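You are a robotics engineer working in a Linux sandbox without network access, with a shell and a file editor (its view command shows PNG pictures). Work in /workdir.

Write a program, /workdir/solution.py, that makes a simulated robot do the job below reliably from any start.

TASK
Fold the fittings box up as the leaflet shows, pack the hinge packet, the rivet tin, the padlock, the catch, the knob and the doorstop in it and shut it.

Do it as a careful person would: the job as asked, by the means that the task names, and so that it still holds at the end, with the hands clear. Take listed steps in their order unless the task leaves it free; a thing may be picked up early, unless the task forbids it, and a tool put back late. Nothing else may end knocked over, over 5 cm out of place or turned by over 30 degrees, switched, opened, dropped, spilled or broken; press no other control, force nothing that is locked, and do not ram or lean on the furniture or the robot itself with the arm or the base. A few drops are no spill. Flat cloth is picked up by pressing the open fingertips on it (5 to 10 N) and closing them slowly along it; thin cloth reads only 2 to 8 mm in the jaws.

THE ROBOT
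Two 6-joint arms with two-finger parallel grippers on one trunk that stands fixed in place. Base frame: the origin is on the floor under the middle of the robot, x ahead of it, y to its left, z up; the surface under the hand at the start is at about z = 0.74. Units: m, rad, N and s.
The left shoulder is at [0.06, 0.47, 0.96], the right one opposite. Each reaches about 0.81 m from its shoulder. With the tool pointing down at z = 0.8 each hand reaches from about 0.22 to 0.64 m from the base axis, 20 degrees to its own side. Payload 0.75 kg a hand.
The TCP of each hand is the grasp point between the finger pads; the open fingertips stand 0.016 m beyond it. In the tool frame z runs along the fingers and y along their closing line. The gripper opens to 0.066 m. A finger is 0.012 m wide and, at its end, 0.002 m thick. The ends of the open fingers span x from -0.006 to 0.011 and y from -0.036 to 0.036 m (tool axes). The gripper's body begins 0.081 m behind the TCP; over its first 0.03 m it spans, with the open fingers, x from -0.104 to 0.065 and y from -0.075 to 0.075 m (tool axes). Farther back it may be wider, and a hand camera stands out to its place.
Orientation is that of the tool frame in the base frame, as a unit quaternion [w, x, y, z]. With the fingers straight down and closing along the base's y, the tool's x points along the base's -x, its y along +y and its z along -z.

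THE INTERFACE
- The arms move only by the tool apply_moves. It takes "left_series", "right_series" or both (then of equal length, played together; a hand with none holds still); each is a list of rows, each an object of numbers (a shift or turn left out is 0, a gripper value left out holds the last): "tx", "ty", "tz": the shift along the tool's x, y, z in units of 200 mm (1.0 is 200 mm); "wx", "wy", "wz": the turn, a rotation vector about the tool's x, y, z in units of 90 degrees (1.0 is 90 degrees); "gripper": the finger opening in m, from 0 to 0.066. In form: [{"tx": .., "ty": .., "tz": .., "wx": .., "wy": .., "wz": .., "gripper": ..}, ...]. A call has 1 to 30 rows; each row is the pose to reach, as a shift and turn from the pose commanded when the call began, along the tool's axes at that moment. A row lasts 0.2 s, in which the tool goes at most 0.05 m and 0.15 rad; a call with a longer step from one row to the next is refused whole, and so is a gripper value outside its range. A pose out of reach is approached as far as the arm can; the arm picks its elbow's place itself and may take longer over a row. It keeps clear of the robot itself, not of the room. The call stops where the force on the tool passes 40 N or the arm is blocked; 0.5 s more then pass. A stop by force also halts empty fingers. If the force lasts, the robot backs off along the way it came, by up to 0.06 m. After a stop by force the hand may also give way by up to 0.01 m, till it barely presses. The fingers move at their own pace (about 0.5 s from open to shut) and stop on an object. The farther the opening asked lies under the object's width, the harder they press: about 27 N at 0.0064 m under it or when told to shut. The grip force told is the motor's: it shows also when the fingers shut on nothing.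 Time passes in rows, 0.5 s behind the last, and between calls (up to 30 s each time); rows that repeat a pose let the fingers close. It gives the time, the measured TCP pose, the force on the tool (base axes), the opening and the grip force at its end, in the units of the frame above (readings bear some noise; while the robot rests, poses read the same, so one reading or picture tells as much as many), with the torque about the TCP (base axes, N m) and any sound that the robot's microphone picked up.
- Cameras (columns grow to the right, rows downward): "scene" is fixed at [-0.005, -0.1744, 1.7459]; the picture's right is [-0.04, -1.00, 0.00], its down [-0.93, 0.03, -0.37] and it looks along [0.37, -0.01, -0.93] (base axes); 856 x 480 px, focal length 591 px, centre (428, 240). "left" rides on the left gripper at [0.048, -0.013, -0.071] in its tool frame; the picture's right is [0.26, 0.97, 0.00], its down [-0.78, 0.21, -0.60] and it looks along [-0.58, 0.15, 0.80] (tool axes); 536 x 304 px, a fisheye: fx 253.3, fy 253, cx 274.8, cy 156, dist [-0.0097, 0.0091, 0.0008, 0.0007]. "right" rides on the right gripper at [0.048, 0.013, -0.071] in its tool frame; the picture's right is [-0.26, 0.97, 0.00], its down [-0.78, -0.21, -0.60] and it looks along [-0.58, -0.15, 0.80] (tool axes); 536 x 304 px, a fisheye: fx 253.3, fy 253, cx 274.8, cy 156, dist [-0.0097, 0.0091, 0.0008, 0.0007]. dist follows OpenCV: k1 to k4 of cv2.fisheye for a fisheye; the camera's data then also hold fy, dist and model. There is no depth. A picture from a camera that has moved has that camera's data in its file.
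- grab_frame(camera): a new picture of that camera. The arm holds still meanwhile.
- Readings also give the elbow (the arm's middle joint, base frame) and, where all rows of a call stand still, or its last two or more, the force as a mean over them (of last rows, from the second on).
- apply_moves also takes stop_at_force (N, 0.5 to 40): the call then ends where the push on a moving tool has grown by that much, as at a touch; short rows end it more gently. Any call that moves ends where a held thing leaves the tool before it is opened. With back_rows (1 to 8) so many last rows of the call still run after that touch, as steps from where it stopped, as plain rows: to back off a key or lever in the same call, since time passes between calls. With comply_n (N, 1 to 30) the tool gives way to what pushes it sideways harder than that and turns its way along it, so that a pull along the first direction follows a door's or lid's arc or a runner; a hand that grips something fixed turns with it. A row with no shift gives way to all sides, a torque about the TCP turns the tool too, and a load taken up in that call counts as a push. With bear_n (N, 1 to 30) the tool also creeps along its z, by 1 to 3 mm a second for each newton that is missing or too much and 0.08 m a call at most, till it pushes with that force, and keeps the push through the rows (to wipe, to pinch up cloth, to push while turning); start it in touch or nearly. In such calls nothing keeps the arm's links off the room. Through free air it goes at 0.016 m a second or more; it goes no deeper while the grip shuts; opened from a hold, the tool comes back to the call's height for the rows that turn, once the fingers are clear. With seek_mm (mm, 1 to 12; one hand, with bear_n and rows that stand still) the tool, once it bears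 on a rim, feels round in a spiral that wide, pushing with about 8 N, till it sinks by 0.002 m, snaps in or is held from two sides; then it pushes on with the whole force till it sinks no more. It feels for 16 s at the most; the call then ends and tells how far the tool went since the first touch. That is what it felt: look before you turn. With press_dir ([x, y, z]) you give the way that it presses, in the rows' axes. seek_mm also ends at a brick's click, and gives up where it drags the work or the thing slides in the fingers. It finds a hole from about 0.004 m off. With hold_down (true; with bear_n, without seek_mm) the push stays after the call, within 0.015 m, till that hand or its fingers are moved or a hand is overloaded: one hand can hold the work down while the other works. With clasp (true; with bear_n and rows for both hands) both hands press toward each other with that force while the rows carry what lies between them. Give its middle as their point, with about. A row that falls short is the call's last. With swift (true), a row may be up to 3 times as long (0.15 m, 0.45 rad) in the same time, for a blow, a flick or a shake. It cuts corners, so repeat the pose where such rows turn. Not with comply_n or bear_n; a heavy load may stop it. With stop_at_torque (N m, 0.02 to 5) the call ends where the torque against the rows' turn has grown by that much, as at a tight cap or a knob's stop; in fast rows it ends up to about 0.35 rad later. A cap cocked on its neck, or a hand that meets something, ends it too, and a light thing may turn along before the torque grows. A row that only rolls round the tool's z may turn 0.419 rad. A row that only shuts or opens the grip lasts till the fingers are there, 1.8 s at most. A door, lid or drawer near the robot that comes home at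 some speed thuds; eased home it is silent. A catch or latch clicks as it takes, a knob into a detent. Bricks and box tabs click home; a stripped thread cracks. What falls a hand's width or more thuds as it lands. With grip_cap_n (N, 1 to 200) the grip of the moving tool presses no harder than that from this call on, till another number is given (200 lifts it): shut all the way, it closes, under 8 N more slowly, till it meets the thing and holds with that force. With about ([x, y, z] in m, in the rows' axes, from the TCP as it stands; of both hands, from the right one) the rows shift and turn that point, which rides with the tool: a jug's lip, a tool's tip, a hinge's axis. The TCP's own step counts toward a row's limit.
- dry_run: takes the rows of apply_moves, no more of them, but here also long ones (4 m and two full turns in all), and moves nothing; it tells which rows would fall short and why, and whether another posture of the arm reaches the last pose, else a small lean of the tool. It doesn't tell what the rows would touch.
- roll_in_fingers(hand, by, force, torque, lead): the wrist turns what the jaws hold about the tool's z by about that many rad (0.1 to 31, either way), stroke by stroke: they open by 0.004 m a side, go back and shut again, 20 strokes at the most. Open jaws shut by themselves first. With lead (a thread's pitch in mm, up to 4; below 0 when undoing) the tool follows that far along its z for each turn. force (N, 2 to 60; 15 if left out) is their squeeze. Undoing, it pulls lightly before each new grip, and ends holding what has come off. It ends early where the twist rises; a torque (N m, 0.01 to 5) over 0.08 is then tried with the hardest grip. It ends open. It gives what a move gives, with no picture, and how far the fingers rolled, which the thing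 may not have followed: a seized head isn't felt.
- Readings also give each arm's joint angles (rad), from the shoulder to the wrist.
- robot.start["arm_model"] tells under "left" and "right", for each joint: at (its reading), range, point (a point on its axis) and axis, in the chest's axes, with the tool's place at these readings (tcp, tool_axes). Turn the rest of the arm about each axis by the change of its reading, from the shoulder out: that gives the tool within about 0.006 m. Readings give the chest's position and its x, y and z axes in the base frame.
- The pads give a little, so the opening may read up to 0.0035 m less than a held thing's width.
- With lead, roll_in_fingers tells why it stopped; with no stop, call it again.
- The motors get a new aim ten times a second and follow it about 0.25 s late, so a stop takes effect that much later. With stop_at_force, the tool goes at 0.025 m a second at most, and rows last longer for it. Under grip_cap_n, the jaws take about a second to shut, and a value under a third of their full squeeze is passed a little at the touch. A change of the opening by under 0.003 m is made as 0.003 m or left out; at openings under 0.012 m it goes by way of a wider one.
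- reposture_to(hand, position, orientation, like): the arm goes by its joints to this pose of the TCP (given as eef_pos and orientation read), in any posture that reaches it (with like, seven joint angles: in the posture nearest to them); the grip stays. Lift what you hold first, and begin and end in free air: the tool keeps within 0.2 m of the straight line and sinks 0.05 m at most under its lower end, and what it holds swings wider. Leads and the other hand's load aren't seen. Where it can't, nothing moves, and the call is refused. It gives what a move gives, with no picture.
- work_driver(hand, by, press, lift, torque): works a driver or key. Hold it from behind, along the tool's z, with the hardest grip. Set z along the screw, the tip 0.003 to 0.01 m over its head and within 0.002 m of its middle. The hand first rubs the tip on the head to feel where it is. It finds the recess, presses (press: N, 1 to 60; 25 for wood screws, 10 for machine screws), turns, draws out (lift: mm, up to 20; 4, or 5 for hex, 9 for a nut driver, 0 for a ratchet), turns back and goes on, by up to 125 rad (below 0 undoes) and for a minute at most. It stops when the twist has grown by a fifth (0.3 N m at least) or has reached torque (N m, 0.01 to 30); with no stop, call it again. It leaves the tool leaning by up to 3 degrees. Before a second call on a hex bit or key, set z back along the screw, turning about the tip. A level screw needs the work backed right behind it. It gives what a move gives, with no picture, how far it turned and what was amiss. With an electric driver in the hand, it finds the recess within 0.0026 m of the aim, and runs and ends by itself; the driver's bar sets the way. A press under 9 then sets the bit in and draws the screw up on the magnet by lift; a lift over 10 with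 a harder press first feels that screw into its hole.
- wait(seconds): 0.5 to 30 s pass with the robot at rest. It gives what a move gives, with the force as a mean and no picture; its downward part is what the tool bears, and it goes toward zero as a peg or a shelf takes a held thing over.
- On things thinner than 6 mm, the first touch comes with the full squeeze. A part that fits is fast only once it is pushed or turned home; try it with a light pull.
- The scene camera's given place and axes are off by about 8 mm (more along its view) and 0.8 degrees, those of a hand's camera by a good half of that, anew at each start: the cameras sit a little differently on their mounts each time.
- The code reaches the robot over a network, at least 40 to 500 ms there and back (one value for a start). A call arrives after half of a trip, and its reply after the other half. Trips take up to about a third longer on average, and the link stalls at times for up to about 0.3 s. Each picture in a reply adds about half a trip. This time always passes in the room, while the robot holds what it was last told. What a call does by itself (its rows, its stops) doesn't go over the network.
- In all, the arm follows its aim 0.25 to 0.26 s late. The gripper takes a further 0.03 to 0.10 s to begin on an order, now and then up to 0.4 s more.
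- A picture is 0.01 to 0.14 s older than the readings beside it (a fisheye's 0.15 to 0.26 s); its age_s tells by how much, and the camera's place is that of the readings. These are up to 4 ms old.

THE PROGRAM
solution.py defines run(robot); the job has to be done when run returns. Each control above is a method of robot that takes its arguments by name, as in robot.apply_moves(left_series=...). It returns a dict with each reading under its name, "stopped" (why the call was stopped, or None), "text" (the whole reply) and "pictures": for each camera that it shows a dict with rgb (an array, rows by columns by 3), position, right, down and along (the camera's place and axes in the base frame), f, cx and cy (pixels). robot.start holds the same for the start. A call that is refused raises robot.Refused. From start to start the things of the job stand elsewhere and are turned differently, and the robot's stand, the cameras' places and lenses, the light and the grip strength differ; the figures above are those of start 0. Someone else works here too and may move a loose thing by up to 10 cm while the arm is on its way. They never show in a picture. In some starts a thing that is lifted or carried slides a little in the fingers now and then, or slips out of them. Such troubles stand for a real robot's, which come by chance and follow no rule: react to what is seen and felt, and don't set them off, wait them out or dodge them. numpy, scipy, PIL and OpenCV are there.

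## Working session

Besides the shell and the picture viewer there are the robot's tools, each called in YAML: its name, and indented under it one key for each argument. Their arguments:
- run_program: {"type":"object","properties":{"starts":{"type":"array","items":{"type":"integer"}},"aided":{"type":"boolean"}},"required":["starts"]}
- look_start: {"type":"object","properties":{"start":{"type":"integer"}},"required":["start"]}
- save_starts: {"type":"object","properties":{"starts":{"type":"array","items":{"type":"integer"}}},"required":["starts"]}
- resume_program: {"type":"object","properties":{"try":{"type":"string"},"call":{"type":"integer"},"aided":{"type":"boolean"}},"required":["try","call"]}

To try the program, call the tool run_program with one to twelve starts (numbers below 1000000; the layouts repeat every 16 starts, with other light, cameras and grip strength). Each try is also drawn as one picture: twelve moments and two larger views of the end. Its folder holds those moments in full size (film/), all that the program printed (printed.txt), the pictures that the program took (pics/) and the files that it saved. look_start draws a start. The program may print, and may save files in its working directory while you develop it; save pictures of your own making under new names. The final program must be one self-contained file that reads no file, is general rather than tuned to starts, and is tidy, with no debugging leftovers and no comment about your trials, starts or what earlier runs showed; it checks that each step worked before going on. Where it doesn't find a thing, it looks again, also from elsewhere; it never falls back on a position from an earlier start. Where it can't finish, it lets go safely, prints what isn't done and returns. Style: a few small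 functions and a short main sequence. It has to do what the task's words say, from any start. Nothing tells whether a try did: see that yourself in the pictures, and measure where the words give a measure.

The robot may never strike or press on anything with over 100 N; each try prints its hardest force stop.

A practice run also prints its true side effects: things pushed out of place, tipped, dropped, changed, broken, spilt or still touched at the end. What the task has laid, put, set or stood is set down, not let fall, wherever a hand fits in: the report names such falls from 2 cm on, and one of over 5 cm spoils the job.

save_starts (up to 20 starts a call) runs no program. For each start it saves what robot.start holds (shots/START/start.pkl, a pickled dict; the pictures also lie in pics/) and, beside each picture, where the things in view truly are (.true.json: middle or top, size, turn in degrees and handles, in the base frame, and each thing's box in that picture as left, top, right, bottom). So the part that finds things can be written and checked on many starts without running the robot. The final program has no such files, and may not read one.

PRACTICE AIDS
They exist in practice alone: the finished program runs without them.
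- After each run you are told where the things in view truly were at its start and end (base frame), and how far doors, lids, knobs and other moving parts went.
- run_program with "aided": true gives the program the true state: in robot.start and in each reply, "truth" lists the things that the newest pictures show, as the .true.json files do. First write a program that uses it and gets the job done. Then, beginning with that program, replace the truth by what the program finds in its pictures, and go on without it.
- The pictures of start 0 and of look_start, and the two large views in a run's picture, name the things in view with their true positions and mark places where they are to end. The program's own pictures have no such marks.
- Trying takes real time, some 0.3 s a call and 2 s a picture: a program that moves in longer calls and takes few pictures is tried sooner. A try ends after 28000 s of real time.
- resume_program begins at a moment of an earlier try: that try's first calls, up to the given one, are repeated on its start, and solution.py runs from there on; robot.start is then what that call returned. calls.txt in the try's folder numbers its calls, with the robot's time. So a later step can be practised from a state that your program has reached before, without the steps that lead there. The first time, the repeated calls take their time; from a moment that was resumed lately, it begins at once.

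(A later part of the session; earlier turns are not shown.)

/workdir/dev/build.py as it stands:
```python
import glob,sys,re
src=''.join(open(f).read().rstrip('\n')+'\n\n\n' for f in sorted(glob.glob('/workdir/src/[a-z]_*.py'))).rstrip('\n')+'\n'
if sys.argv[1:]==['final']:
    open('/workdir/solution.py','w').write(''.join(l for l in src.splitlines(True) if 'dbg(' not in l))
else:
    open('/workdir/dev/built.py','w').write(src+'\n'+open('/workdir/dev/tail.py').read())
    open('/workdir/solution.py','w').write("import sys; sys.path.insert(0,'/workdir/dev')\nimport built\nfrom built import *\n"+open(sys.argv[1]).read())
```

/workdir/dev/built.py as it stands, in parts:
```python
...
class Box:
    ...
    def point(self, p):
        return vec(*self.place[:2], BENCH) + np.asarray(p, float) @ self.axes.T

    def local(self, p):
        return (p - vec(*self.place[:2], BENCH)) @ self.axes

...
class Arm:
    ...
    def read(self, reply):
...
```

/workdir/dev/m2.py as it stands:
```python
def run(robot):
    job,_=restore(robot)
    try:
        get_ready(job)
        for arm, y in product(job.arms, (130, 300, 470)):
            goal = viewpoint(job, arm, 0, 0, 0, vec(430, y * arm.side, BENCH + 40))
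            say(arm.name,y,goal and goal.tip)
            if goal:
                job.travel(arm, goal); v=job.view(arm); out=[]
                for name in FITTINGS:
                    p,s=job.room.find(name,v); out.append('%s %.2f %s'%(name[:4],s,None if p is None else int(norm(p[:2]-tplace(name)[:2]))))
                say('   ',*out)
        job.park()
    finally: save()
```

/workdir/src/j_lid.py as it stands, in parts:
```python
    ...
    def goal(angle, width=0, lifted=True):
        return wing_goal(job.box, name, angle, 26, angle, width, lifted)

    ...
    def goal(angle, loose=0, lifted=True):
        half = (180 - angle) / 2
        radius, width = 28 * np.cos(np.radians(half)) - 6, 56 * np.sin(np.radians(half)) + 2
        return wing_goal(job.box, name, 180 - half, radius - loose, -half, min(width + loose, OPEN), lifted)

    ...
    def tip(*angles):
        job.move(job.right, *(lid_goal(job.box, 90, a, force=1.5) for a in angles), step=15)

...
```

```bash
cd /workdir; cat src/h_carry.py src/i_fold.py
```

```text
# ---------------------------------------------------------------- carrying fittings

Plan = namedtuple('Plan', 'arm take put place')


def grasp(name, place, turn, lean, tilt=0):
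    """The open fingers round a fitting, turned against its length, leaning along and tilted across the jaws."""
    axes, width = tool(place[3] + turn, lean), FITTINGS[name].width + 24
    tip = place[:3] + UP * (6 + 0.3 * abs(tilt)) - 4.5 * axes[:, 0] + 6 * axes[:, 2] * (1, 1, 0)
    return Goal(tip, rotation(yawed(place[3] + turn)[:, 0] * np.radians(tilt)) @ axes, width)


def plan(job, name, targets):
    """The way to take a fitting and put it on one of some targets that leaves the most room and reach to spare."""
    fitting, tree = FITTINGS[name], cKDTree(job.obstacles(but=name))

    def spare(arm, goal):
        ease = arm.ease(goal, goal.backed(45))
        if ease < 0:
            return -100
        balls = np.vstack([arm.balls(arm.solve(end)[0], goal.width) for end in (goal, goal.backed(25))])
        room = tree.query(balls[:, :3])[0] - balls[:, 3] - 10 * (balls[:, 3] > 20)
        return min(ease, room.min() + 6, headroom(balls)[balls[:, 3] > 20].min() - 10, 12)

    found = [(-np.inf, None)]
    for arm, lean in product(job.arms, range(0, 41, 8)):
        takes = [(spare(arm, goal) - abs(tilt) / 3, turn, goal)
                 for turn in range(0, 360, 180 if fitting.turns else 20)
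                 for tilt in ((0, -10, 10, -20, 20) if fitting.turns else (0,))
                 for goal in [grasp(name, job.places[name], turn, lean, tilt)]]
        for worth, turn, take in sorted(takes, key=lambda option: -option[0])[:4]:
            for place, cost in targets if worth > -15 else ():
                put = grasp(name, place, turn * bool(fitting.turns), lean).opened(fitting.width + 9)
                twist = norm(rotation_vector(take.axes.T @ put.axes))
                if worth + 12 - lean / 8 - cost - twist > max(value for value, _ in found):
                    found.append((worth + spare(arm, put) - lean / 8 - cost - twist, Plan(arm, take, put, place)))
    value, chosen = max(found, key=lambda option: option[0])
    dbg(plan=(name, value, chosen))
    return chosen if value > -15 else None


def sweep(job, name):
    """Looks for a fitting with the hands' cameras."""
    least = 0.45
    for arm, y in product(job.arms, (130, 300, 470)):
        if least < 0.7 and (goal := viewpoint(job, arm, 0, 0, 0, vec(430, y * arm.side, BENCH + 40))):
            job.travel(arm, goal)
            place, score = job.room.find(name, job.view(arm))
            dbg(item=(name, place, score))
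            if score > least:
                job.places[name], least = place, score
    job.solids = job.room.solids(job.places)


def approach(job, name, targets):
    """Hovers over a fitting until the hand's camera has seen it where it is to be taken. Gives the plan."""
    searches = cycle((lambda: survey(job), lambda: sweep(job, name)))
    for _ in range(8):
        if name not in job.places:
            next(searches)()
            continue
        if not (chosen := plan(job, name, targets)):
            raise Failed(f'the {name} is out of reach')
        arm, expected = chosen.arm, job.places[name]
        job.travel(arm, chosen.take.backed(45))
        job.settle(arm)
        view = job.room.crop(job.view(arm), placed(footprint(name), expected))
        job.places[name], score = locate(view, name, expected)
        change = job.places[name] - expected
        dbg(item=(name, job.places[name], score))
        if score < 0.5:
            del job.places[name]
        elif norm(change[:2]) < 6 and abs(np.sin(np.radians(change[3]))) < 0.12:
            return chosen._replace(take=chosen.take.shifted(change[:3]))
    raise Failed(f'the {name} was not found')


def check_grip(arm, name):
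    if not 10 < arm.width < FITTINGS[name].width + 7:
        raise Failed(f'the {name} is not in the fingers')


def set_down(job, arm, name, put):
    """Lifts the gripped fitting, takes it over a place, lowers it there and lets go of it."""
    arm.goal = arm.goal.opened(0)
    job.move(arm, arm.goal.raised(40), step=15)
    check_grip(arm, name)
    job.travel(arm, put.raised(65).opened(0))
    job.settle(arm, 2)
    check_grip(arm, name)
    job.move(arm, put.raised(8).opened(0), step=15)
    job.settle(arm, 2)
    job.move(arm, put.raised(-1).opened(0), step=4)
    check_grip(arm, name)
    arm.cargo = arm.cargo[:0]
    job.grip(arm, max(arm.width + 9, put.width))
    job.move(arm, arm.goal.raised(25), arm.goal.raised(65), step=15)


def carry(job, name, targets):
    """Picks a fitting up and sets it down on one of some targets. If that goes wrong, it puts it back."""
    arm, take, put, place = approach(job, name, targets)
    job.move(arm, take.backed(20), take, step=12)
    job.settle(arm)
    job.grip(arm, 0, 6)
    dbg(held=(name, arm.width))
    check_grip(arm, name)
    body = placed(FITTINGS[name].shape * 0.75, job.places.pop(name))
    arm.cargo = np.c_[(body - arm.position) @ arm.axes, np.full(len(body), 8)]
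    try:
        set_down(job, arm, name, put)
    except Failed:
        if len(arm.cargo) and arm.width > 10:
            set_down(job, arm, name, take)
        raise
    finally:
        arm.cargo = arm.cargo[:0]
        job.places[name] = vec(*arm.tip[:2], *place[2:])
    job.places[name] = place


def bare_spots(job, name, keep_free, near):
    """Targets on bare bench for a fitting, each with a cost that grows with its distance from a point."""
    free = job.room.bare & ~keep_free & ~grown(cells(job.obstacles(but=name)), 5)
    room = cv2.distanceTransform(np.uint8(free), cv2.DIST_L2, 5) * CELL - norm(footprint(name)[:, :2], axis=1).max()
    cost = norm(MAP - near, axis=2) / 25 - np.minimum(room, 20) / 4 + np.where(room < 4, 1000, 0)
    spots = []
    while len(spots) < 14 and cost.min() < 500:
        spots.append((MAP.reshape(-1, 3)[cost.argmin()], cost.min()))
        cost[norm(MAP - spots[-1][0], axis=2) < 45] = 1000
    return [(vec(*spot, yaw), cost - spots[0][1]) for spot, cost in spots for yaw in range(0, 360, 45)]


def clear_way(job, places):
    """Moves the fittings that lie where the box will be slid, on its way to some places, aside."""
    way = [job.box.place, *places]
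    steps = np.vstack([np.linspace(a, b, 12) for a, b in zip(way, way[1:])])
    swept = grown(cells(np.vstack([Box(*place, job.box.angles).surface() for place in steps])), 25)
    for name in FITTINGS:
        if name in job.places and (cells(placed(footprint(name), job.places[name])) & swept).any():
            carry(job, name, bare_spots(job, name, grown(swept, 8), job.places[name][:3]))


def pack(job, name):
    """Puts a fitting on its spot in the box, by way of a nearer place on the bench if the hand needs that."""
    def spots():
        return [(vec(*job.box.point((*FITTINGS[name].spot, 3)), job.box.place[2] + turn), 0) for turn in (90, -90)]

    if name in job.places and not plan(job, name, spots()):
        near = vec(400, 330 * np.sign(job.places[name][1]), BENCH)
        carry(job, name, bare_spots(job, name, grown(cells(job.box.surface()), 50), near))
    carry(job, name, spots())
    job.stowed.add(name)
# ---------------------------------------------------------------- holding and dragging the box

class Hold(namedtuple('Hold', 'spot azimuth lean width push', defaults=(90, 45, 40, (0, 0, -19)))):
    """How a hand presses on the box. At azimuth 90 its fingers lean toward the other arm."""

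    def goal(self, box, arm):
        return at(box, self.spot, tool(-self.azimuth * arm.side, self.lean), self.width)


ON_BASE = Hold((0, -5, 3))
BEHIND_BASE = Hold((0, -55, 3), width=OPEN)
ON_LID = Hold((0, -155, 3))
ON_FRONT_WALL = Hold((0, 69, 55), push=(0, -3, -15))


def let_go(job, *arms):
    """Takes the hands off the box."""
    arms = [arm for arm in arms or job.arms if arm.holding]
    for arm in arms:
        arm.holding, arm.steady = None, False
    if arms:
        paths = [[arm.goal.eased(), arm.goal.raised(25)] for arm in arms]
        job.move(arms[0], *paths[0], also=paths[1] if paths[1:] else ())


def press(job, arm, how, firmly=False):
    """Sets a hand's fingertips on the box."""
    job.travel(arm, how.goal(job.box, arm).raised(35))
    job.look(arm)
    goal = how.goal(job.box, arm)
    job.move(arm, goal.raised(6))
    job.settle(arm, 3)
    job.move(arm, goal, goal.pushing(job.box.axes @ how.push * 0.75), step=3)
    arm.holding, arm.steady, arm.sense = how, firmly, arm.sense * (not firmly)
    job.move(arm, goal.pushing(job.box.axes @ how.push))


def hold(job, arm, how):
    """Holds the box down with one hand."""
    if arm.holding != how:
        let_go(job)
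        press(job, arm, how, firmly=True)


def light_hold(job, arm, spots, place):
    """The hold on one of some spots that has the most reach and room both where the box is and at another place."""
    def spare(how, box):
        q, ease = arm.solve(how.goal(box, arm))
        balls, card = arm.balls(q, how.width), box.surface()
        distances = cKDTree(np.vstack([job.solids, card[card[:, 2] > BENCH + 6]])).query(balls[:, :3])[0]
        return min(ease, (distances - balls[:, 3]).min(), headroom(balls)[balls[:, 3] > 30].min() - 20, 30)

    holds = [Hold((*spot, 3), azimuth, lean, 50, (0, 0, -8)) for spot in spots for azimuth in (90, 60, 120) for lean in (15, 30, 45)]
    return max(holds, key=lambda how: min(spare(how, job.box), spare(how, Box(*place, job.box.angles))))


def drag(job, place):
    """Slides the box over the bench to a place, with both hands pressed lightly on it."""
    def miss():
        return norm((job.box.place - place) * (1.2, 0.8, 3))

    def path(arm):
        start = arm.goal
        goals = [Goal(stage.point(job.box.local(start.tip)), stage.axes @ job.box.axes.T @ start.axes, *start[2:])
                 for stage in (Box(*p) for p in np.linspace(job.box.place, place, 5))]
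        return [goal.pushing(3.6 * unit(goals[-1].tip - start.tip)) for goal in goals]

    def finish(arm):
        end = arm.goal
        return [end._replace(tip=end.tip + (end.tip - arm.tip) * (1, 1, 0)), end.eased()]

    for tolerance in (10, 10, 13, 16):
        if miss() < tolerance:
            return
        let_go(job)
        front = [(0, 105), (-50, 155)] if job.box.angle('front') < 5 else [(0, 10), (0, -30)]
        for arm, spots in zip(job.arms, (front, [(0, -200), (-30, -230), (30, -230), (50, -165)])):
            press(job, arm, light_hold(job, arm, spots, place))
        job.move(job.left, *path(job.left), also=path(job.right), step=12, turn=0.05)
        dbg(state='dragged')
        job.move(job.left, *finish(job.left), also=finish(job.right))
        job.box = Box(*place, job.box.angles)
        let_go(job)
        job.look(*job.arms, shift=12)
    if miss() > 20:
        raise Failed('the box does not slide into place')


# ---------------------------------------------------------------- folding

def spring(length, angle, lever):
    """The force with which a hinge of some length resists being bent."""
    return 1.08 * length * np.radians(max(min(angle, 21), 0.45 * angle)) / lever


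class Crease:
    """A panel that lies flat, and the poses in which one fingertip bends it up from behind its free edge."""

    def __init__(self, name, point, reach, length, azimuth, lean, force, scoop=7):
        self.name, self.point, self.reach, self.length = name, vec(*point, SKIN), reach, length
        self.axis, self.upright = vec(*PANELS[name].axis, 0), tool(azimuth, lean)
        self.outward, self.force, self.scoop = np.cross(UP, self.axis), force, scoop
        self.finger = np.sign(self.upright[:, 1] @ self.outward)

    def axes(self, tilt):
        return rotation(-self.axis * np.radians(tilt)) @ self.upright

    def turned(self, angle):
        return rotation(self.axis * np.radians(angle))

    def goal(self, box, angle, beyond=0, depth=0, behind=1.5, inward=0, lift=0):
        """The finger at the panel's edge, or beyond it, or some depth down its back, pushing inward and lifting."""
        tilt, turn = np.interp(angle, (50, 100), (self.scoop, 25)), self.turned(angle)
        p = self.point + turn @ (self.outward * (self.reach + beyond) - UP * behind)
        p -= depth * self.turned(max(angle, 94 - tilt)) @ self.outward
        return at(box, vec(*p[:2], max(p[2], 0)), self.axes(tilt), OPEN - 36 * ramp(angle, 95, 135), self.finger,
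                  turn @ (UP * lift - self.outward * inward))


SIDES = Crease('far side', (96.4, 15), 51.4, 141, -90, 30, 10), Crease('near side', (-96.4, 15), 51.4, 141, -90, 12, 12)
FRONT = Crease('front', (0, 74.1), 105.9, 195, 0, 8, 9, 18)
FLAP = Crease('flap', (0, -263.3), 42.8, 175, 0, 8, 13)


def pry(job, arm, crease, force):
    """Presses a fingertip against a flat panel's edge and lifts the panel by it, so that it stays off the bench."""
    def goal(angle, **options):
        return crease.goal(job.box, angle, **options)

    def braced(angle, share=1):
        return held.pushing(job.box.axes @ crease.outward * 0.55 * share * force * np.cos(np.radians(angle)))

    def lift(*angles):
        job.move(arm, *(goal(a, behind=1, inward=force, lift=spring(crease.length, a, crease.reach) + 2)
                        for a in angles), also=[braced(a) for a in angles], step=30, hold=6)

    held = job.other(arm).rebase()
    job.travel(arm, goal(0, beyond=5).raised(25))
    job.move(arm, goal(0, beyond=5).raised(7))
    job.settle(arm, 1)
    job.look(arm)
    job.box.angles[crease.name] = 1
    job.move(arm, goal(0, beyond=4).raised(3), goal(0, beyond=4, lift=-4), step=2)
    arm.steady = True
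    for share in (0.5, 0.8, 1):
        job.move(arm, goal(0, inward=share * force, lift=-4), also=[braced(0, share)], step=2)
        dbg(state=f'lean{share}')
        if share < 1:  # where the finger has got to tells best where the edge is
            job.box.place[:2] += (arm.tip - arm.goal.tip)[:2]
            held = held._replace(tip=job.other(arm).tip)
    arm.steady = False
    lift(4, 8, 12, 16, 20)
    dbg(state='20')
    lift(23, 26, 29, 32)
    dbg(state='pried')
    job.move(arm, goal(32), goal(32, beyond=15), also=[held])
    job.look(arm, scan={crease.name: range(1, 32, 6)})


def bend(job, arm, crease, end, dwell):
    """Bends a raised panel over to an angle and keeps it there a while, so that the card takes a set."""
    def pushed(a):
        lift = spring(crease.length, a, crease.reach - 14) * (1 - 0.4 * ramp(a, 90, 150)) + 6 * ramp(a, 150, 172)
        return crease.goal(job.box, a, depth=14, inward=150 / crease.reach * ramp(a, 80, 40), lift=lift)

    start = job.box.angle(crease.name)
    job.travel(arm, crease.goal(job.box, max(start - 12, 30), beyond=15))
    job.settle(arm, 2)
    job.move(arm, crease.goal(job.box, max(start - 12, min(start, 30)), beyond=6, depth=14), step=15)
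    job.move(arm, *map(pushed, np.linspace(start, end, int((end - start) / 10) + 2)), step=15)
    job.wait(dwell)
    dbg(state='bent')
    arm.bias, rest = np.zeros(6), 0.58 * end
    job.move(arm, *(crease.goal(job.box, a, depth=14) for a in np.linspace(end, rest - 18, 8)))
    job.move(arm, arm.goal.raised(35))
    if rest > 70:  # an upright panel is best seen from inside
        job.travel(arm, at(job.box, crease.point - 80 * crease.outward + UP * 85, crease.upright))
    ears = {name: (-5,) for name, panel in PANELS.items() if panel.parent == crease.name and 'ear' in name}
    job.look(*job.arms, scan={crease.name: (start, *rest + np.arange(-28, 15, 7)), **ears})


def fold(job, arm, how, crease, end, dwell, least):
    """Creases a panel, while the other hand holds the box, until it stands at some least angle by itself."""
    hold(job, job.other(arm), how)
    job.unsure, bends = {crease.name: ANY_ANGLE}, 0
    for tries in range(10):
        angle = job.box.angle(crease.name)
        if angle >= least - 4 * max(bends - 1, 0):
            return
        if crease.reach * np.radians(angle) < 7:
            pry(job, arm, crease, crease.force * (1, 1.1, 0.9)[tries % 3])
        else:
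            bend(job, arm, crease, min(end + 6 * bends, 172), dwell)
            bends += 1
    raise Failed(f'the {crease.name} does not stay up')


def ear_goal(box, name, angle, width=12, above=0, off=1.5, force=0):
    """The narrowly open fingers astride an ear's end, one of them against its outer face."""
    su, sv = (1 if 'far' in name else -1), (1 if 'front' in name else -1)
    p, axes = box.on(name, (su * (118.4 + above), sv * 119.7, -off), {name: angle})
    down, along, normal = -su * axes[:, 0], axes[:, 1], axes[:, 2]
    if su > 0:  # on the far side the hand leans away from the leaflet
        out = vec(0.7, -0.7 * sv, 0)
        down = unit(down + 0.22 * (out @ along) * along + 0.18 * max(out @ normal, 0) * normal)
    x = unit(sv * (along - down * (along @ down)))
    return Goal(box.point(p + normal * width / 2), box.axes @ vec(x, np.cross(down, x), down).T, width,
                box.axes @ normal * force)


def fold_ear(job, arm, how, name, end, least):
    """Swings an ear of a standing side wall in, until it stays at some least angle."""
    def goal(*arguments, **options):
        return ear_goal(job.box, name, *arguments, **options)

    hold(job, job.other(arm), how)
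    job.unsure = {name: ANY_ANGLE}
    for _ in range(3):
        start = job.box.angle(name)
        if start >= least:
            return
        job.travel(arm, goal(start, 30, above=45, off=15))
        job.settle(arm, 2)
        job.look(arm, scan={name: ()})
        start = job.box.angle(name)
        job.move(arm, goal(start, 30, off=15), goal(start, off=5))
        job.move(arm, *(goal(a, force=spring(60, a, 48)) for a in np.linspace(start, end, int((end - start) / 7.5) + 1)),
                 step=15, turn=0.14)
        job.wait(6)
        dbg(state='bent')
        arm.bias, rest = np.zeros(6), 0.58 * end
        job.move(arm, *map(goal, np.linspace(end, rest, 6)), goal(rest, 24, off=12), goal(rest, 24, above=60, off=12),
                 turn=0.14)
        job.look(*job.arms, scan={name: (start, *rest + np.arange(-28, 15, 7))})
        end += 5
    if job.box.angle(name) < least - 2:
        raise Failed(f'the {name} does not stay in')


def prefold_wall(job):
    """Takes the half raised front wall between the fingers and turns them, which bends its two upper hinges."""
    def goal(front, tilt, width=8, reach=48, off=2):
        p, _ = job.box.on('front', (0, 74.1 + reach, off), {'front': front})
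        return at(job.box, p, FRONT.axes(tilt), width, -FRONT.finger)

    arm, front = job.left, job.box.angle('front')
    hold(job, job.right, BEHIND_BASE)
    job.unsure = dict.fromkeys(('front', 'top', 'inner'), ANY_ANGLE)
    job.travel(arm, goal(front, 90 - front, 30, 125, 15))
    job.move(arm, goal(front, 90 - front, 30, off=15), goal(front, 90 - front, off=4))
    job.move(arm, *(goal(front + (20 - front) * t, 90 - front + (front - 123) * t) for t in np.linspace(0.2, 1, 5)))
    job.settle(arm, 2)
    job.wait(6)
    dbg(state='bent')
    arm.bias = np.zeros(6)
    job.move(arm, goal(30, -10), goal(40, 0), goal(40, 0, 30, off=10))
    job.move(arm, arm.goal.raised(80))
    job.look(*job.arms, scan={'front': (35, 49), 'top': (50,), 'inner': (3, 18, 33)})


def roll_wall(job):
    """Rolls the inner wall over the ears and down inside, while the other finger pushes the front wall upright."""
    def goal(front, roll, reach=38, off=0, astride=False):
        angles = {'front': front, 'top': min(roll, 90), 'inner': max(roll - 90, 0)}
        p, axes = job.box.on('inner', (0, 131.9 + reach, -SKIN - off), angles)
        tilt = 20 * ramp(roll, 160, 110)
        width = (77 + 33 / np.tan(np.radians(front)) - p[1]) / np.cos(np.radians(tilt)) if astride else OPEN
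        return at(job.box, (0, *p[1:]), FRONT.axes(tilt), min(width, OPEN), -FRONT.finger, 2 * axes[:, 2])

    arm, front, roll = job.left, job.box.angle('front'), job.box.angle('top') + job.box.angle('inner')
    hold(job, job.right, BEHIND_BASE)
    job.unsure = dict.fromkeys(('front', 'top', 'inner'), ANY_ANGLE)
    if roll < 90:
        job.travel(arm, goal(front, roll, 30, 20).raised(20))
        job.move(arm, goal(front, roll, 30, 20))
        job.settle(arm, 2)
        job.move(arm, *(goal(*way) for way in np.linspace((front, roll, 30), (70, 85, 38), 5)), step=15)
        dbg(state='85')
        job.move(arm, goal(72, 100), goal(75, 112), step=10)
    else:
        job.travel(arm, goal(front, min(roll, 150), astride=True).raised(60))
        job.settle(arm, 2)
        job.move(arm, goal(front, min(roll, 150), astride=True), step=10)
    roll = np.clip(roll, 112, 150)
    job.move(arm, *(goal(max(a, front), roll, astride=True) for a in (75, 82, 90)), step=5)
    dbg(state='112')
    job.move(arm, *(goal(90, max(a, roll), astride=True) for a in (120, 135, 150, 160)), step=10)
    dbg(state='160')


def seat_tabs(job):
    """Pinches the inner wall against the front wall and drags it down till its tabs click or it goes no further."""
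    def goal(z, width, push=0):
        return at(job.box, (0, max(76, 70 + width / 2) - width / 2, z), FRONT.axes(0), width, push=(0, 0, push))

    arm, clicks, slides = job.left, job.clicks, 0
    for _ in range(4):
        if job.clicks >= clicks + 2 or slides == 2 or arm.width > 38:
            break
        width = max(arm.width, 15) + 3
        job.grip(arm, width, 3, grip_cap_n=200)
        job.move(arm, goal(11, width), step=3)
        dbg(state='low')
        z = job.box.local(arm.tip)[2]
        job.move(arm, goal(z, width), goal(z, 12), goal(z, 0, 3), hold=8)
        dbg(state='pinched')
        if arm.width < 10.5:
            job.move(arm, goal(z, 0, -18), hold=2)
            job.move(arm, goal(z - 2, 0, -18), hold=15, grip_cap_n=10)
            slides += job.box.local(arm.tip)[2] < z - 4
            dbg(state='dragged')
    job.move(arm, goal(15, max(arm.width + 10, 30)), hold=3, grip_cap_n=200)
    job.move(arm, arm.goal.raised(90))
    return job.clicks >= clicks + 2 or slides == 2
```

```bash
cd /workdir; cat src/j_lid.py src/k_main.py dev/tail.py; grep '==== step 6' runs/082*/log.txt runs/080*/log.txt
```

```text
# ---------------------------------------------------------------- the lid

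LID = 'back', 'lid', 'flap'
LID_POSES = [*product(range(1, 92, 9), range(1, 60, 9), [62]), *((87, a, 175 - a) for a in (74, 81, 88, 95))]


def slope(box):
    """How steep the line from the back wall's foot to the lid's end is."""
    return box.angle('back') + 0.73 * box.angle('lid')


def turned_over(box):
    """How far the lid has turned from lying flat on the bench: 180 when the box is shut."""
    return box.angle('back') + box.angle('lid')


def flap_goal(box, angles, width=0, reach=20, off=0, pull=0):
    """One finger behind the flap at some reach from its hinge, pointing along it as well as the bench allows."""
    p, _ = box.on('flap', (0, -263.3 - reach, -SKIN - off), dict(zip(LID, angles)))
    p += pull * unit(p + (0, 74, 0))
    return at(box, vec(*p[:2], max(p[2], 0)), FLAP.axes(min(90 - sum(angles), 45)), width, FLAP.finger,
              (0, 0, -3 * (p[2] < 0)))


def take_flap(job):
    """Gets a finger under the flap, lifts it clear of the bench and pinches it. Gives the lid's angles."""
    arm, now = job.right, job.box.angle(LID)
    hold(job, job.left, ON_FRONT_WALL)
    job.travel(arm, flap_goal(job.box, now, 36, 53, 15).raised(25))
    job.move(arm, flap_goal(job.box, now, 36, 53, 15).raised(7))
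    job.settle(arm, 2)
    job.look(*job.arms, scan=dict.fromkeys(LID, ()))
    now = job.box.angle(LID)
    job.move(arm, *(flap_goal(job.box, now, 36, reach, 15) for reach in (50, 30)), step=6)
    dbg(state='scooped')
    lifted = max(now[0], 25), *now[1:]
    job.move(arm, flap_goal(job.box, np.mean([now, lifted], 0), 36, 24), flap_goal(job.box, lifted, 14, 20, 4), step=12)
    job.move(arm, flap_goal(job.box, lifted), hold=3)
    dbg(state='pinched')
    return lifted


def swing_flap(job, bent, rest):
    """Takes the lid by its flap, bends its three hinges to some angles for a while, and lets go at others."""
    start = take_flap(job)
    job.move(job.right, *(flap_goal(job.box, a, pull=5) for a in np.linspace(start, bent, 9)[1:]), step=20)
    job.wait(4)
    dbg(state='bent')
    job.right.bias = np.zeros(6)
    job.move(job.right, *(flap_goal(job.box, a) for a in np.linspace(bent, rest, 6)), step=20)
    job.move(job.right, *(flap_goal(job.box, rest, 36, reach, 16) for reach in (20, 20, 20, 75)))
    job.look(*job.arms, scan={'back': range(3, 58, 9), 'lid': (1, 15), 'flap': (start[2], rest[2])})


def wing_goal(box, name, bearing, radius, roll, width, lifted=True):
    """The fingers at a wing's end, pointing along its hinge: at some bearing and radius from that, and rolled."""
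    side = 1 if 'far' in name else -1
    p, _ = box.on(name, (side * (92.3 + radius), -225, 0), {name: bearing, **({'back': 52, 'lid': 3} if lifted else {})})
    return Goal(box.point(p), box.axes @ about(0, np.radians(35)) @ tool(0, 0) @ yawed(-side * roll), width)


def reach_wing(job, name, goal):
    """Looks at a wing from close by and slides the open fingers over its end."""
    job.travel(job.right, goal().backed(55))
    job.settle(job.right, 2)
    job.look(*job.arms, scan=dict.fromkeys(('back', 'lid', name), ()))
    job.move(job.right, goal().backed(45), goal(), step=15)


def leave_wing(job, name, *angles):
    job.move(job.right, job.right.goal.backed(55))
    job.look(*job.arms, scan={'back': (), 'lid': (), name: angles})


def turn_wing(job, name):
    """Pinches a wing and turns it up about its hinge."""
    def goal(angle, width=0, lifted=True):
        return wing_goal(job.box, name, angle, 26, angle, width, lifted)

    arm, start = job.right, job.box.angle(name)
    reach_wing(job, name, lambda: goal(start, 36, False))
    job.move(arm, goal(start, 14), step=15)
    job.grip(arm, 0)
    dbg(state='pinched')
    job.move(arm, *map(goal, np.linspace(start, 130, 9)), turn=0.14)
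    job.wait(3)
    dbg(state='bent')
    arm.bias = np.zeros(6)
    job.move(arm, *map(goal, (110, 90, 70)), turn=0.14)
    job.move(arm, goal(70, 30), goal(70, 30), goal(70, 30, False))
    leave_wing(job, name, start, 50, 60, 70, 80)


def squeeze_wing(job, name):
    """Takes a raised wing and the lid between the fingers and squeezes them flat together."""
    def goal(angle, loose=0, lifted=True):
        half = (180 - angle) / 2
        radius, width = 28 * np.cos(np.radians(half)) - 6, 56 * np.sin(np.radians(half)) + 2
        return wing_goal(job.box, name, 180 - half, radius - loose, -half, min(width + loose, OPEN), lifted)

    arm, start = job.right, job.box.angle(name)
    reach_wing(job, name, lambda: goal(start, 16, False))
    job.move(arm, goal(start, 0, False), *map(goal, np.linspace(start + 15, 158, 7)), step=12)
    dbg(state='squeezed')
    job.move(arm, goal(172).opened(0), hold=10)
    dbg(state='bent')
    arm.bias = np.zeros(6)
    job.move(arm, *map(goal, (150, 125, 100)), goal(90, 14, False), step=15)
    leave_wing(job, name, start, 85, 92, 99)


def fold_wing(job, name):
    """Creases a wing of the raised lid until it points inward enough to pass the side wall."""
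    hold(job, job.left, ON_FRONT_WALL)
    job.unsure = {name: ANY_ANGLE}
    for _ in range(5):
        if job.box.angle(name) > 86:
            return
        (turn_wing if job.box.angle(name) < 55 else squeeze_wing)(job, name)
    raise Failed(f'the {name} does not stay in')


def lid_goal(box, back, lid=0, reach=118, off=0, force=0):
    """The fingertips on the lid's outer face at some reach from its hinge; under a low lid, the fingers at its edge."""
    angles, axes = {'back': back, 'lid': lid}, tool(90, 45)
    p, panel = box.on('lid', (0, -125 - reach, -SKIN - off), angles)
    if back < 45:
        p = np.maximum(box.on('lid', (0, -264.8, -SKIN), angles)[0] + axes @ (5 + off, 0, 140 - reach), (-99, -999, 8))
    else:
        p -= 4.5 * axes[:, 0] * np.clip(8 * axes[:, 0] @ panel[:, 2], -1, 1)
    return Goal(box.point(p), box.axes @ axes, 40, box.axes @ panel[:, 2] * force)


def raise_lid(job):
    """Gets the right hand's fingers under the lid and pushes the back wall upright."""
    hold(job, job.left, ON_FRONT_WALL)
    job.travel(job.right, lid_goal(job.box, slope(job.box), reach=160, off=10))
    job.settle(job.right, 2)
    job.move(job.right, lid_goal(job.box, slope(job.box), off=10), step=8)
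    job.move(job.right, *(lid_goal(job.box, a, force=0.7) for a in np.linspace(slope(job.box), 92, 12)), step=20)
    dbg(state='raised')


def tip_lid(job):
    """Tips the raised lid over the box until the flap hangs over the front wall, and leaves the right hand on it."""
    def tip(*angles):
        job.move(job.right, *(lid_goal(job.box, 90, a, force=1.5) for a in angles), step=15)

    tip(10, 20, 30, 38, 46)
    job.right.holding = True
    let_go(job, job.left)
    job.move(job.left, at(job.box, (0, 125, 100), tool(-90, 45), 40))
    tip(54, 63)
    job.settle(job.right, 2)
    job.look(job.left, scan={LID: [(*pair, flap) for pair in ((90, 58), (90, 63), (84, 68)) for flap in (45, 62)]})
    if abs(turned_over(job.box) - 152) > 10:
        raise Failed('the lid has not tipped over')


def tuck_flap(job):
    """Backs the box with one hand, while the other, astride the flap's hinge, guides it in behind the front wall."""
    def goal(angles, reach=26, off=0, force=0, down=0):
        p, axes = job.box.on('flap', (0, -263.3 - reach, -SKIN - off), dict(zip(LID, angles)))
        return at(job.box, p, FRONT.axes(45), 31, FRONT.finger, axes[:, 2] * force - UP * down)

    def behind(v, z=39, force=0):
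        return at(job.box, (0, v, z), tool(90, 45), push=(0, force, 0))

    (left, right), now = job.arms, vec(*job.box.angle(LID))
    job.travel(left, goal(now, 50, 35))
    job.move(left, goal(now, off=12))
    job.settle(left, 2)
    job.move(left, goal(now + (0, 2, 3), force=1), step=5)
    dbg(state='touched')
    job.move(right, lid_goal(job.box, *now[:2], off=15), behind(-100, 70), behind(-95))
    job.move(right, behind(-82, force=2), step=5)
    job.settle(right, 2)
    dbg(state='backed')
    job.move(left, *(goal((90, 64, a), force=1 + 3 * ramp(a, 60, 100)) for a in np.linspace(now[2] + 10, 118, 5)), step=8)
    dbg(state='118')
    job.move(left, goal((90, 70, 118), force=4, down=1.5), goal((90, 78, 116), force=4, down=1.5), step=6)
    dbg(state='78')


def press_lid(job):
    """Lets go of the tucked flap with one finger while the other, which lies on the lid, presses that home."""
    def goal(v, z, tilt, width, force):
        return at(job.box, (0, v, z), FRONT.axes(tilt), width, -FRONT.finger, (0, 0, -force))

    job.move(job.left, goal(35, 76, 30, 36, 1), goal(37, 75, 20, 50, 1), goal(38, 74, 20, OPEN, 1), step=5)
    dbg(state='freed')
    job.move(job.left, goal(40, 54, 20, OPEN, 3), step=5)
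    dbg(state='down')
    if job.box.local(job.left.tip - job.left.goal.tip + job.box.point((0, 0, 0)))[2] > 12:
        raise Failed('the flap has not gone in')
    job.move(job.left, goal(40, 54, 20, OPEN, 12))
    job.wait(6)
    dbg(state='home')
    job.move(job.left, goal(40, 110, 20, OPEN, 0), step=10)
    job.box.angles.update(zip(LID, (88, 94, 85)))
# ---------------------------------------------------------------- the job

def stations(job):
    """Where the box is to lie for the side walls, for the front wall, and for the rest."""
    edge = MAP[job.room.bench & (abs(MAP[..., 1]) < 10)][:, 0].min()
    return vec((np.clip(edge + 162, 400, 422), 75, 0), (390, 40, 0), (385, 8, 0))


def get_ready(job):
    calibrate(job, [(-60, 10, 0), (-20, 40, 90), (-130, 40, -90), (-30, 40, -90)])


def make_room(job):
    clear_way(job, stations(job))
    drag(job, stations(job)[0])
    calibrate(job, [(30, 40, -90), (0, 10, 0), (-100, 15, -45), (-80, 40, 90)])


def fold_sides(job):
    drag(job, stations(job)[0])
    for crease in SIDES:
        fold(job, job.left, ON_BASE, crease, 151, 6, 79)


def fold_front_ears(job):
    drag(job, stations(job)[1])
    for name in ('near front ear', 'far front ear'):
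        fold_ear(job, job.left, BEHIND_BASE, name, 133, 64)


def fold_front(job):
    drag(job, stations(job)[1])
    fold(job, job.left, BEHIND_BASE, FRONT, 97, 6, 38)
    if job.box.angle('top') < 30:
        prefold_wall(job)


def lock_front(job):
    roll_wall(job)
    job.locked = seat_tabs(job)
    if not job.locked:
        job.look(*job.arms, scan={'front': (40, 55, 90), 'top': (50, 70), 'inner': (10, 55, 105)})
        raise Failed('the tabs do not click')
    job.box.angles.update(dict.fromkeys(WALLS, 90), top=80, inner=100)


def fold_back_ears(job):
    drag(job, stations(job)[2])
    for name in ('near back ear', 'far back ear'):
        fold_ear(job, job.right, ON_FRONT_WALL, name, 148, 83)


def lift_flap(job):
    drag(job, stations(job)[2])
    fold(job, job.right, ON_LID, FLAP, 40, 0, 12)


def fold_back(job):
    job.unsure = {LID[:2]: list(product(range(1, 58, 8), (1, 10, 20, 30))), 'flap': range(1, 60, 9)}
    swing_flap(job, (90, 8, 0), (40, 2, 10))
    if job.box.angle('back') < 26:
        raise Failed('the back wall does not stay up')


def fold_wings(job):
    for name in ('near wing', 'far wing'):
        fold_wing(job, name)


def fold_flap(job):
    job.unsure = {'flap': ANY_ANGLE}
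    swing_flap(job, (25, 5, 115), (39, 2, 62))
    let_go(job)
    if job.box.angle('flap') < 45:
        raise Failed('the flap does not stay bent')


def pack_all(job):
    survey(job)
    for name in FITTINGS:
        if not job.packed(name):
            pack(job, name)


def shut(job):
    job.unsure = {LID: LID_POSES}
    if turned_over(job.box) < 175:
        raise_lid(job)
        tip_lid(job)
        tuck_flap(job)
        press_lid(job)
        review(job)
    if turned_over(job.box) < 175:
        raise Failed('the lid does not stay shut')


STEPS = {'finding the box': get_ready, 'making room': make_room, 'the side walls': fold_sides,
         'the front ears': fold_front_ears, 'the front wall': fold_front, 'locking the front wall': lock_front,
         'getting under the lid': lift_flap, 'the back ears': fold_back_ears, 'the back wall': fold_back,
         'the wings': fold_wings, 'the flap': fold_flap, 'packing': pack_all, 'shutting the lid': shut}


def withdraw(job):
    """Lets go of the box and takes both hands out of the way."""
    for arm in job.arms:
        arm.holding = None
        arm.rest()
        if arm.tip[2] < BENCH + 120:
            job.grip(arm, min(arm.width + 15, OPEN), grip_cap_n=200)
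            job.move(arm, arm.goal.backed(40), arm.goal.backed(40).raised(30), step=15)
    job.park()


def review(job):
    """Lets go and looks at everything anew."""
    withdraw(job)
    survey(job)
    if job.unsure:
        inspect(job)


def attempt(job, step, recover=review, tries=6):
    """Does a step, and after a failure recovers and tries again. Tells whether it worked."""
    for k in range(tries):
        try:
            if k:
                recover(job)
            step(job)
            job.unsure = {}
            return True
        except (Failed, ValueError, cv2.error) as trouble:
            print('Trouble:', trouble)
            dbg(failed=trouble)
    return False


def run(robot):
    job, left = Job(robot), list(STEPS)
    while left and attempt(job, STEPS[left[0]]):
        left.pop(0)
    attempt(job, withdraw, withdraw)
    print('Not done: ' + ', '.join(left) if left else 'The box is folded, packed and shut.')
import pickle,glob,time,os,sys
np.set_printoptions(suppress=True,linewidth=200,precision=1)
TRUE={'front':'front wall','top':'wall top','inner':'inner wall','back':'back wall','lid':'lid','flap':'lid flap','far side':'left side','near side':'right side','far front ear':'left front ear','near front ear':'right front ear','far back ear':'left back ear','near back ear':'right back ear','far wing':'left lid wing','near wing':'right lid wing'}
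def say(*a):
    with open('log.txt','a') as f: print(*a,file=f)
class D: truth={}; n=0; job=None; log=[]; pics=0; quiet=False
def tbox():
    t=D.truth.get('fittings box')
    return t and Box(t['centre'][0]*1000,t['centre'][1]*1000,t['yaw']%360-180,{k:D.truth[n]['now'] for k,n in TRUE.items() if n in D.truth})
def tplace(k):
    t=D.truth.get(k)
    if not t: return None
    c=np.array(t['centre'])*1000; c[2]=BENCH
    if k=='padlock': c=c-12*yawed(t['yaw'])[:,0]
    return vec(*c,t['yaw'])
def take(r):
    for t in r.get('truth',[]): D.truth[t['name'].replace('fittings box ','')]=t
_call=Rig.call
def call(self,control,**a):
    if D.job is not self: D.job=self; take(self.robot.start)
    try: r=_call(self,control,**a)
    except Failed as e: D.n+=1; raise
    D.n+=1; take(r)
    for h in('left','right'):
        F=r.get(h+'_wrist_force')
        if F is not None and norm(F)>33 and control=='apply_moves': say('   force',D.n,h,np.round(F),sys._getframe(3).f_code.co_name)
    for l in r['text'].split('\n'):
        if l and not l.startswith(('left_','right_','chest','time_s','left joints','right joints','taken','stops so far')): say('   !!',D.n,l[:200])
    return r
Rig.call=call
_view=Job.view
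def view(self,arm=None):
    v=_view(self,arm); v.n=D.n
    D.log.append(dict(n=D.n,cam=arm.name if arm else 'scene',position=v.position,axes=v.axes,free=np.packbits(v.free),box=(self.box.place.copy(),dict(self.box.angles)),truth=dict(D.truth),places=dict(self.places),errors=self.errors.copy(),
        arms={a.name:dict(q=a.joints,reading=a.reading,tip=a.tip,axes=a.axes,position=a.position,width=a.width) for a in self.arms},caller=sys._getframe(2).f_code.co_name))
    return v
Job.view=view
def save(): pickle.dump(D.log,open('views.pkl','wb'))
SHORT={'front':'F','top':'T','inner':'I','back':'B','lid':'L','flap':'P','far side':'fs','near side':'ns','far front ear':'ffe','near front ear':'nfe','far back ear':'fbe','near back ear':'nbe','far wing':'fw','near wing':'nw'}
def hands(j):
    t=tbox() or j.box
    return ' '.join(f"{a.name[0]}{np.round(t.local(a.tip)).astype(int)}e{np.round((a.tip-a.goal.tip)@t.axes).astype(int)}w{a.width:.0f}F{np.round(j.reply[a.name+'_wrist_force']).astype(int)}" for a in j.arms if norm(a.goal.tip-a.park.tip)>60)
def dbg(**k):
    j=D.job; T=f"{D.n} t{j.reply['time_s']:.0f}"
    for key,v in k.items():
        t=tbox()
        if key=='route':
            if v[2]>3: say('   route',D.n+1,v[0],v[1],round(v[2]),v[3])
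        elif key=='sight': say(T,'sight',v[0] and v[0].name,f'{v[2].share:.2f}',v[2].cameras[0][:3],np.degrees(v[2].cameras[0][3:]))
        elif key=='misfit': D.misfit=v
        elif key=='found': pass
        elif key=='look':
            arms,hinge,f=v; b=f.box; D.log[-1]['fit']=(b.place.copy(),dict(b.angles))
            for l in D.log[-max(len(arms),1):]: l['fit']=(b.place.copy(),dict(b.angles)); l['hinge']=hinge; l['group']=D.n
            hinge=hinge and hinges_of(hinge); names=[n for n in SHORT if (hinge and n in hinge) or (t and abs(b.angle(n)-t.angle(n))>5)]
            say(T,'look',''.join(a.name[0] for a in arms) or 'S',sys._getframe(2).f_code.co_name,f'{f.share:.2f}',np.round(b.place).astype(int),b.place-t.place if t else '',*[f"{SHORT[n]}={b.angle(n):.0f}/{t.angle(n) if t else 0:.0f}" for n in names])
        elif key=='item':
            p=tplace(v[0]); e=v[1]-p if p is not None and v[1] is not None else None
            if e is not None: tn=FITTINGS[v[0]].turns; e[3]=(e[3]+tn/2)%tn-tn/2 if tn else 0
            if sys._getframe(1).f_code.co_name!='survey' or (v[2]<0.55 and not j.packed(v[0])) or (e is not None and norm(e[:2])>15 and v[2]>0.4 and j.sightings): say(T,'item',v[0],None if v[1] is None else np.round(v[1]).astype(int),f'{v[2]:.2f}',e)
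        elif key=='plan':
            c=v[2]; say(T,'plan',v[0],f'{v[1]:.1f}',c and (c.arm.name,np.round(c.take.axes[:,2],2).tolist(),np.round(c.place).astype(int).tolist()))
        elif key=='state':
            if D.aided and not v.startswith('lean') and v!='20':
                j.view(); t=tbox()
            say(T,'state',v,*([np.round(t.place).astype(int)]+[f'{SHORT[n]}={a:.0f}' for n,a in t.angles.items() if abs(a)>3 and not(j.locked and n in WALLS and abs(a-90)<4)] if t else []),hands(j))
        elif key=='failed':
            import traceback
            say(T,'FAILED',v,[f'{f.name}:{f.lineno}' for f in traceback.extract_tb(v.__traceback__)[1:]],hands(j))
        else: say(T,key,v)
def checkpoint(job,k):
    r,rep=job.robot,job.reply; job.robot=None; job.reply={a:b for a,b in rep.items() if a!='pictures'}
    pickle.dump((job,D.n,D.truth),open(f'ck{k}.pkl','wb')); job.robot,job.reply=r,rep
    say(f"==== step {k} call {D.n} t{rep['time_s']:.0f} cpu{time.process_time():.0f}",time.strftime('%H:%M'),list(STEPS)[k] if k<len(STEPS) else 'end')
def restore(robot,states=True):
    D.aided='truth' in robot.start and states; t=robot.start['time_s']; job,first=Job(robot),0
    if t>1:
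        for f in sorted(glob.glob('/workdir/runs/*/log.txt'),reverse=True):
            for k,n,tt in re.findall(r'==== step (\d+) call (\d+) t(\d+)',open(f).read()):
                if abs(int(tt)-t)<1.1 and not first and os.path.exists(f.replace('log.txt',f'ck{k}.pkl')):
                    j,n,truth=pickle.load(open(f.replace('log.txt',f'ck{k}.pkl'),'rb'))
                    if all(np.allclose(j.reply[h+'_joint angles'],robot.start[h+'_joint angles'],atol=0.004) for h in('left','right')):
                        job,D.n,D.truth,first=j,n,truth,int(k); job.robot=robot; job.unsure={}; say("restored",f,k); [setattr(a,'steady',getattr(a,'steady',False)) for a in job.arms]
        assert first
    D.job=job; take(robot.start)
    return job,first
def devrun(robot,last=99,tries=4,states=True,begun=None):
    job,first=begun or restore(robot,states)
    try:
        for k in range(first,min(last+1,len(STEPS))):
            checkpoint(job,k)
            if not attempt(job,list(STEPS.values())[k],review,tries): print('stopped in step',k); return job
        checkpoint(job,k+1)
        if k+1==len(STEPS): attempt(job,withdraw); print('done')
    finally: save()
    return job
runs/082_start36/log.txt:==== step 6 call 358 t662 cpu36 20:46 the wings and the flap
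runs/082_start37/log.txt:==== step 6 call 328 t563 cpu36 20:45 the wings and the flap
runs/082_start39/log.txt:==== step 6 call 361 t646 cpu38 20:46 the wings and the flap
runs/082_start41/log.txt:==== step 6 call 338 t708 cpu38 20:47 the wings and the flap
runs/082_start42/log.txt:==== step 6 call 371 t671 cpu41 20:47 the wings and the flap
runs/082_start43/log.txt:==== step 6 call 337 t704 cpu37 20:47 the wings and the flap
runs/082_start44/log.txt:==== step 6 call 319 t608 cpu35 20:45 the wings and the flap
runs/082_start45/log.txt:==== step 6 call 332 t592 cpu39 20:45 the wings and the flap
runs/082_start46/log.txt:==== step 6 call 308 t590 cpu35 20:45 the wings and the flap
runs/082_start47/log.txt:==== step 6 call 304 t696 cpu35 20:47 the wings and the flap
runs/080_start0/log.txt:==== step 6 call 416 t723 cpu40 19:49 the wings and the flap
runs/080_start1/log.txt:==== step 6 call 326 t616 cpu38 19:47 the wings and the flap
runs/080_start2/log.txt:==== step 6 call 363 t681 cpu39 19:48 the wings and the flap
runs/080_start3/log.txt:==== step 6 call 339 t618 cpu40 19:47 the wings and the flap
runs/080_start6/log.txt:==== step 6 call 403 t734 cpu44 19:49 the wings and the flap
runs/080_start8/log.txt:==== step 6 call 367 t702 cpu44 19:48 the wings and the flap
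```

```bash
cd /workdir; python3 - <<'E'
import re
p='src/j_lid.py'; s=open(p).read()
s=s.replace("if job.box.local(job.left.tip - job.left.goal.tip + job.box.point((0, 0, 0)))[2] > 12:","if job.left.tip[2] > job.left.goal.tip[2] + 12:")
open(p,'w').write(s)
E
echo 'def run(robot): devrun(robot,10,tries=1)' > dev/m2.py; python3 dev/build.py dev/m2.py
```

```text
(no output)
```

resume_program:
  try: "082_start36"
  call: 358
  aided: true

```text
start 36: the program ran to its end; ended at 1006 s after 202 calls; force stops 0; side effects: none; picture: runs/084_start36/film.png
truly, at the start (base frame, m): fittings box middle [0.459, -0.005, 0.741], turned -172.0 degrees; hinge packet middle [0.383, -0.355, 0.75], turned -170.0 degrees; fittings box inside top [0.459, -0.007, 0.743], turned -172.0 degrees; rivet tin middle [0.288, -0.333, 0.75], turned 8.0 degrees; padlock middle [0.543, -0.38, 0.748], turned 105.0 degrees; catch middle [0.533, 0.265, 0.748], turned 125.0 degrees; knob middle [0.652, 0.172, 0.752], turned 58.0 degrees; doorstop middle [0.304, 0.2, 0.751], turned 117.0 degrees; fittings box right lid wing middle [0.377, -0.217, 0.741], turned to 0.0 degrees (shut 90.0, open 0.0); fittings box right front ear middle [0.323, 0.076, 0.741], turned to -0.0 degrees (shut 90.0, open 0.0); fittings box right back ear middle [0.352, -0.121, 0.741], turned to 0.0 degrees (shut 90.0, open 0.0); fittings box wall top middle [0.44, 0.122, 0.741], turned to -0.0 degrees (shut 90.0, open 0.0); fittings box inner wall middle [0.436, 0.15, 0.741], turned to -0.0 degrees (shut 90.0, open 0.0); fittings box front wall middle [0.444, 0.094, 0.741], turned to -0.0 degrees (shut 90.0, open 0.0); fittings box lid middle [0.487, -0.197, 0.741], turned to 0.0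 degrees (shut 90.0, open 0.0); fittings box right side middle [0.338, -0.023, 0.741], turned to 0.0 degrees (shut 90.0, open 0.0)
truly, at the end (base frame, m): fittings box middle [0.377, 0.001, 0.741], turned 178.0 degrees; hinge packet middle [0.457, -0.423, 0.75], turned 180.0 degrees; fittings box inside top [0.377, -0.001, 0.743], turned 178.0 degrees; rivet tin middle [0.303, -0.398, 0.75], turned 8.0 degrees; padlock middle [0.543, -0.38, 0.748], turned 105.0 degrees; catch middle [0.531, 0.341, 0.748], turned 136.0 degrees; knob middle [0.652, 0.172, 0.752], turned 58.0 degrees; doorstop middle [0.291, 0.341, 0.751], turned 118.0 degrees; fittings box wall top middle [0.38, 0.072, 0.793], turned to 83.7 degrees (shut 90.0, open 0.0); fittings box inner wall middle [0.379, 0.068, 0.768], turned to 95.5 degrees (shut 90.0, open 0.0); fittings box front wall middle [0.38, 0.075, 0.767], turned to 89.5 degrees (shut 90.0, open 0.0); fittings box lid flap middle [0.368, -0.213, 0.885], turned to 58.9 degrees (shut 90.0, open 0.0); fittings box left front ear middle [0.447, 0.069, 0.768], turned to 89.6 degrees (shut 90.0, open 0.0); fittings box left side middle [0.474, -0.003, 0.767], turned to 88.9 degrees (shut 90.0, open 0.0); fittings box lid middle [0.37, -0.165, 0.819], turned to 0.3 degrees (shut 90.0, open 0.0); fittings box right side middle [0.28, 0.005, 0.767], turned to 88.9 degrees (shut 90.0, open 0.0)
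truly, parts that move: fittings box right lid wing turns from 90 (shut) to 0 (open) degrees: 0 at the start, -0.2 to 170.1 on the way, 94.9 at the end; fittings box right front ear turns from 90 (shut) to 0 (open) degrees: -0 at the start, -36.2 to 135.8 on the way, 89.6 at the end; fittings box right back ear turns from 90 (shut) to 0 (open) degrees: 0 at the start, -36.2 to 147.7 on the way, 87.2 at the end; fittings box wall top turns from 90 (shut) to 0 (open) degrees: -0 at the start, -0.1 to 96.4 on the way, 83.7 at the end; fittings box inner wall turns from 90 (shut) to 0 (open) degrees: -0 at the start, -1.6 to 109.2 on the way, 95.5 at the end; fittings box front wall turns from 90 (shut) to 0 (open) degrees: -0 at the start, -0.1 to 90.5 on the way, 89.5 at the end; fittings box lid turns from 90 (shut) to 0 (open) degrees: 0 at the start, -14.8 to 12.7 on the way, 0.3 at the end; fittings box right side turns from 90 (shut) to 0 (open) degrees: 0 at the start, 0 to 148.8 on the way, 88.9 at the end
```

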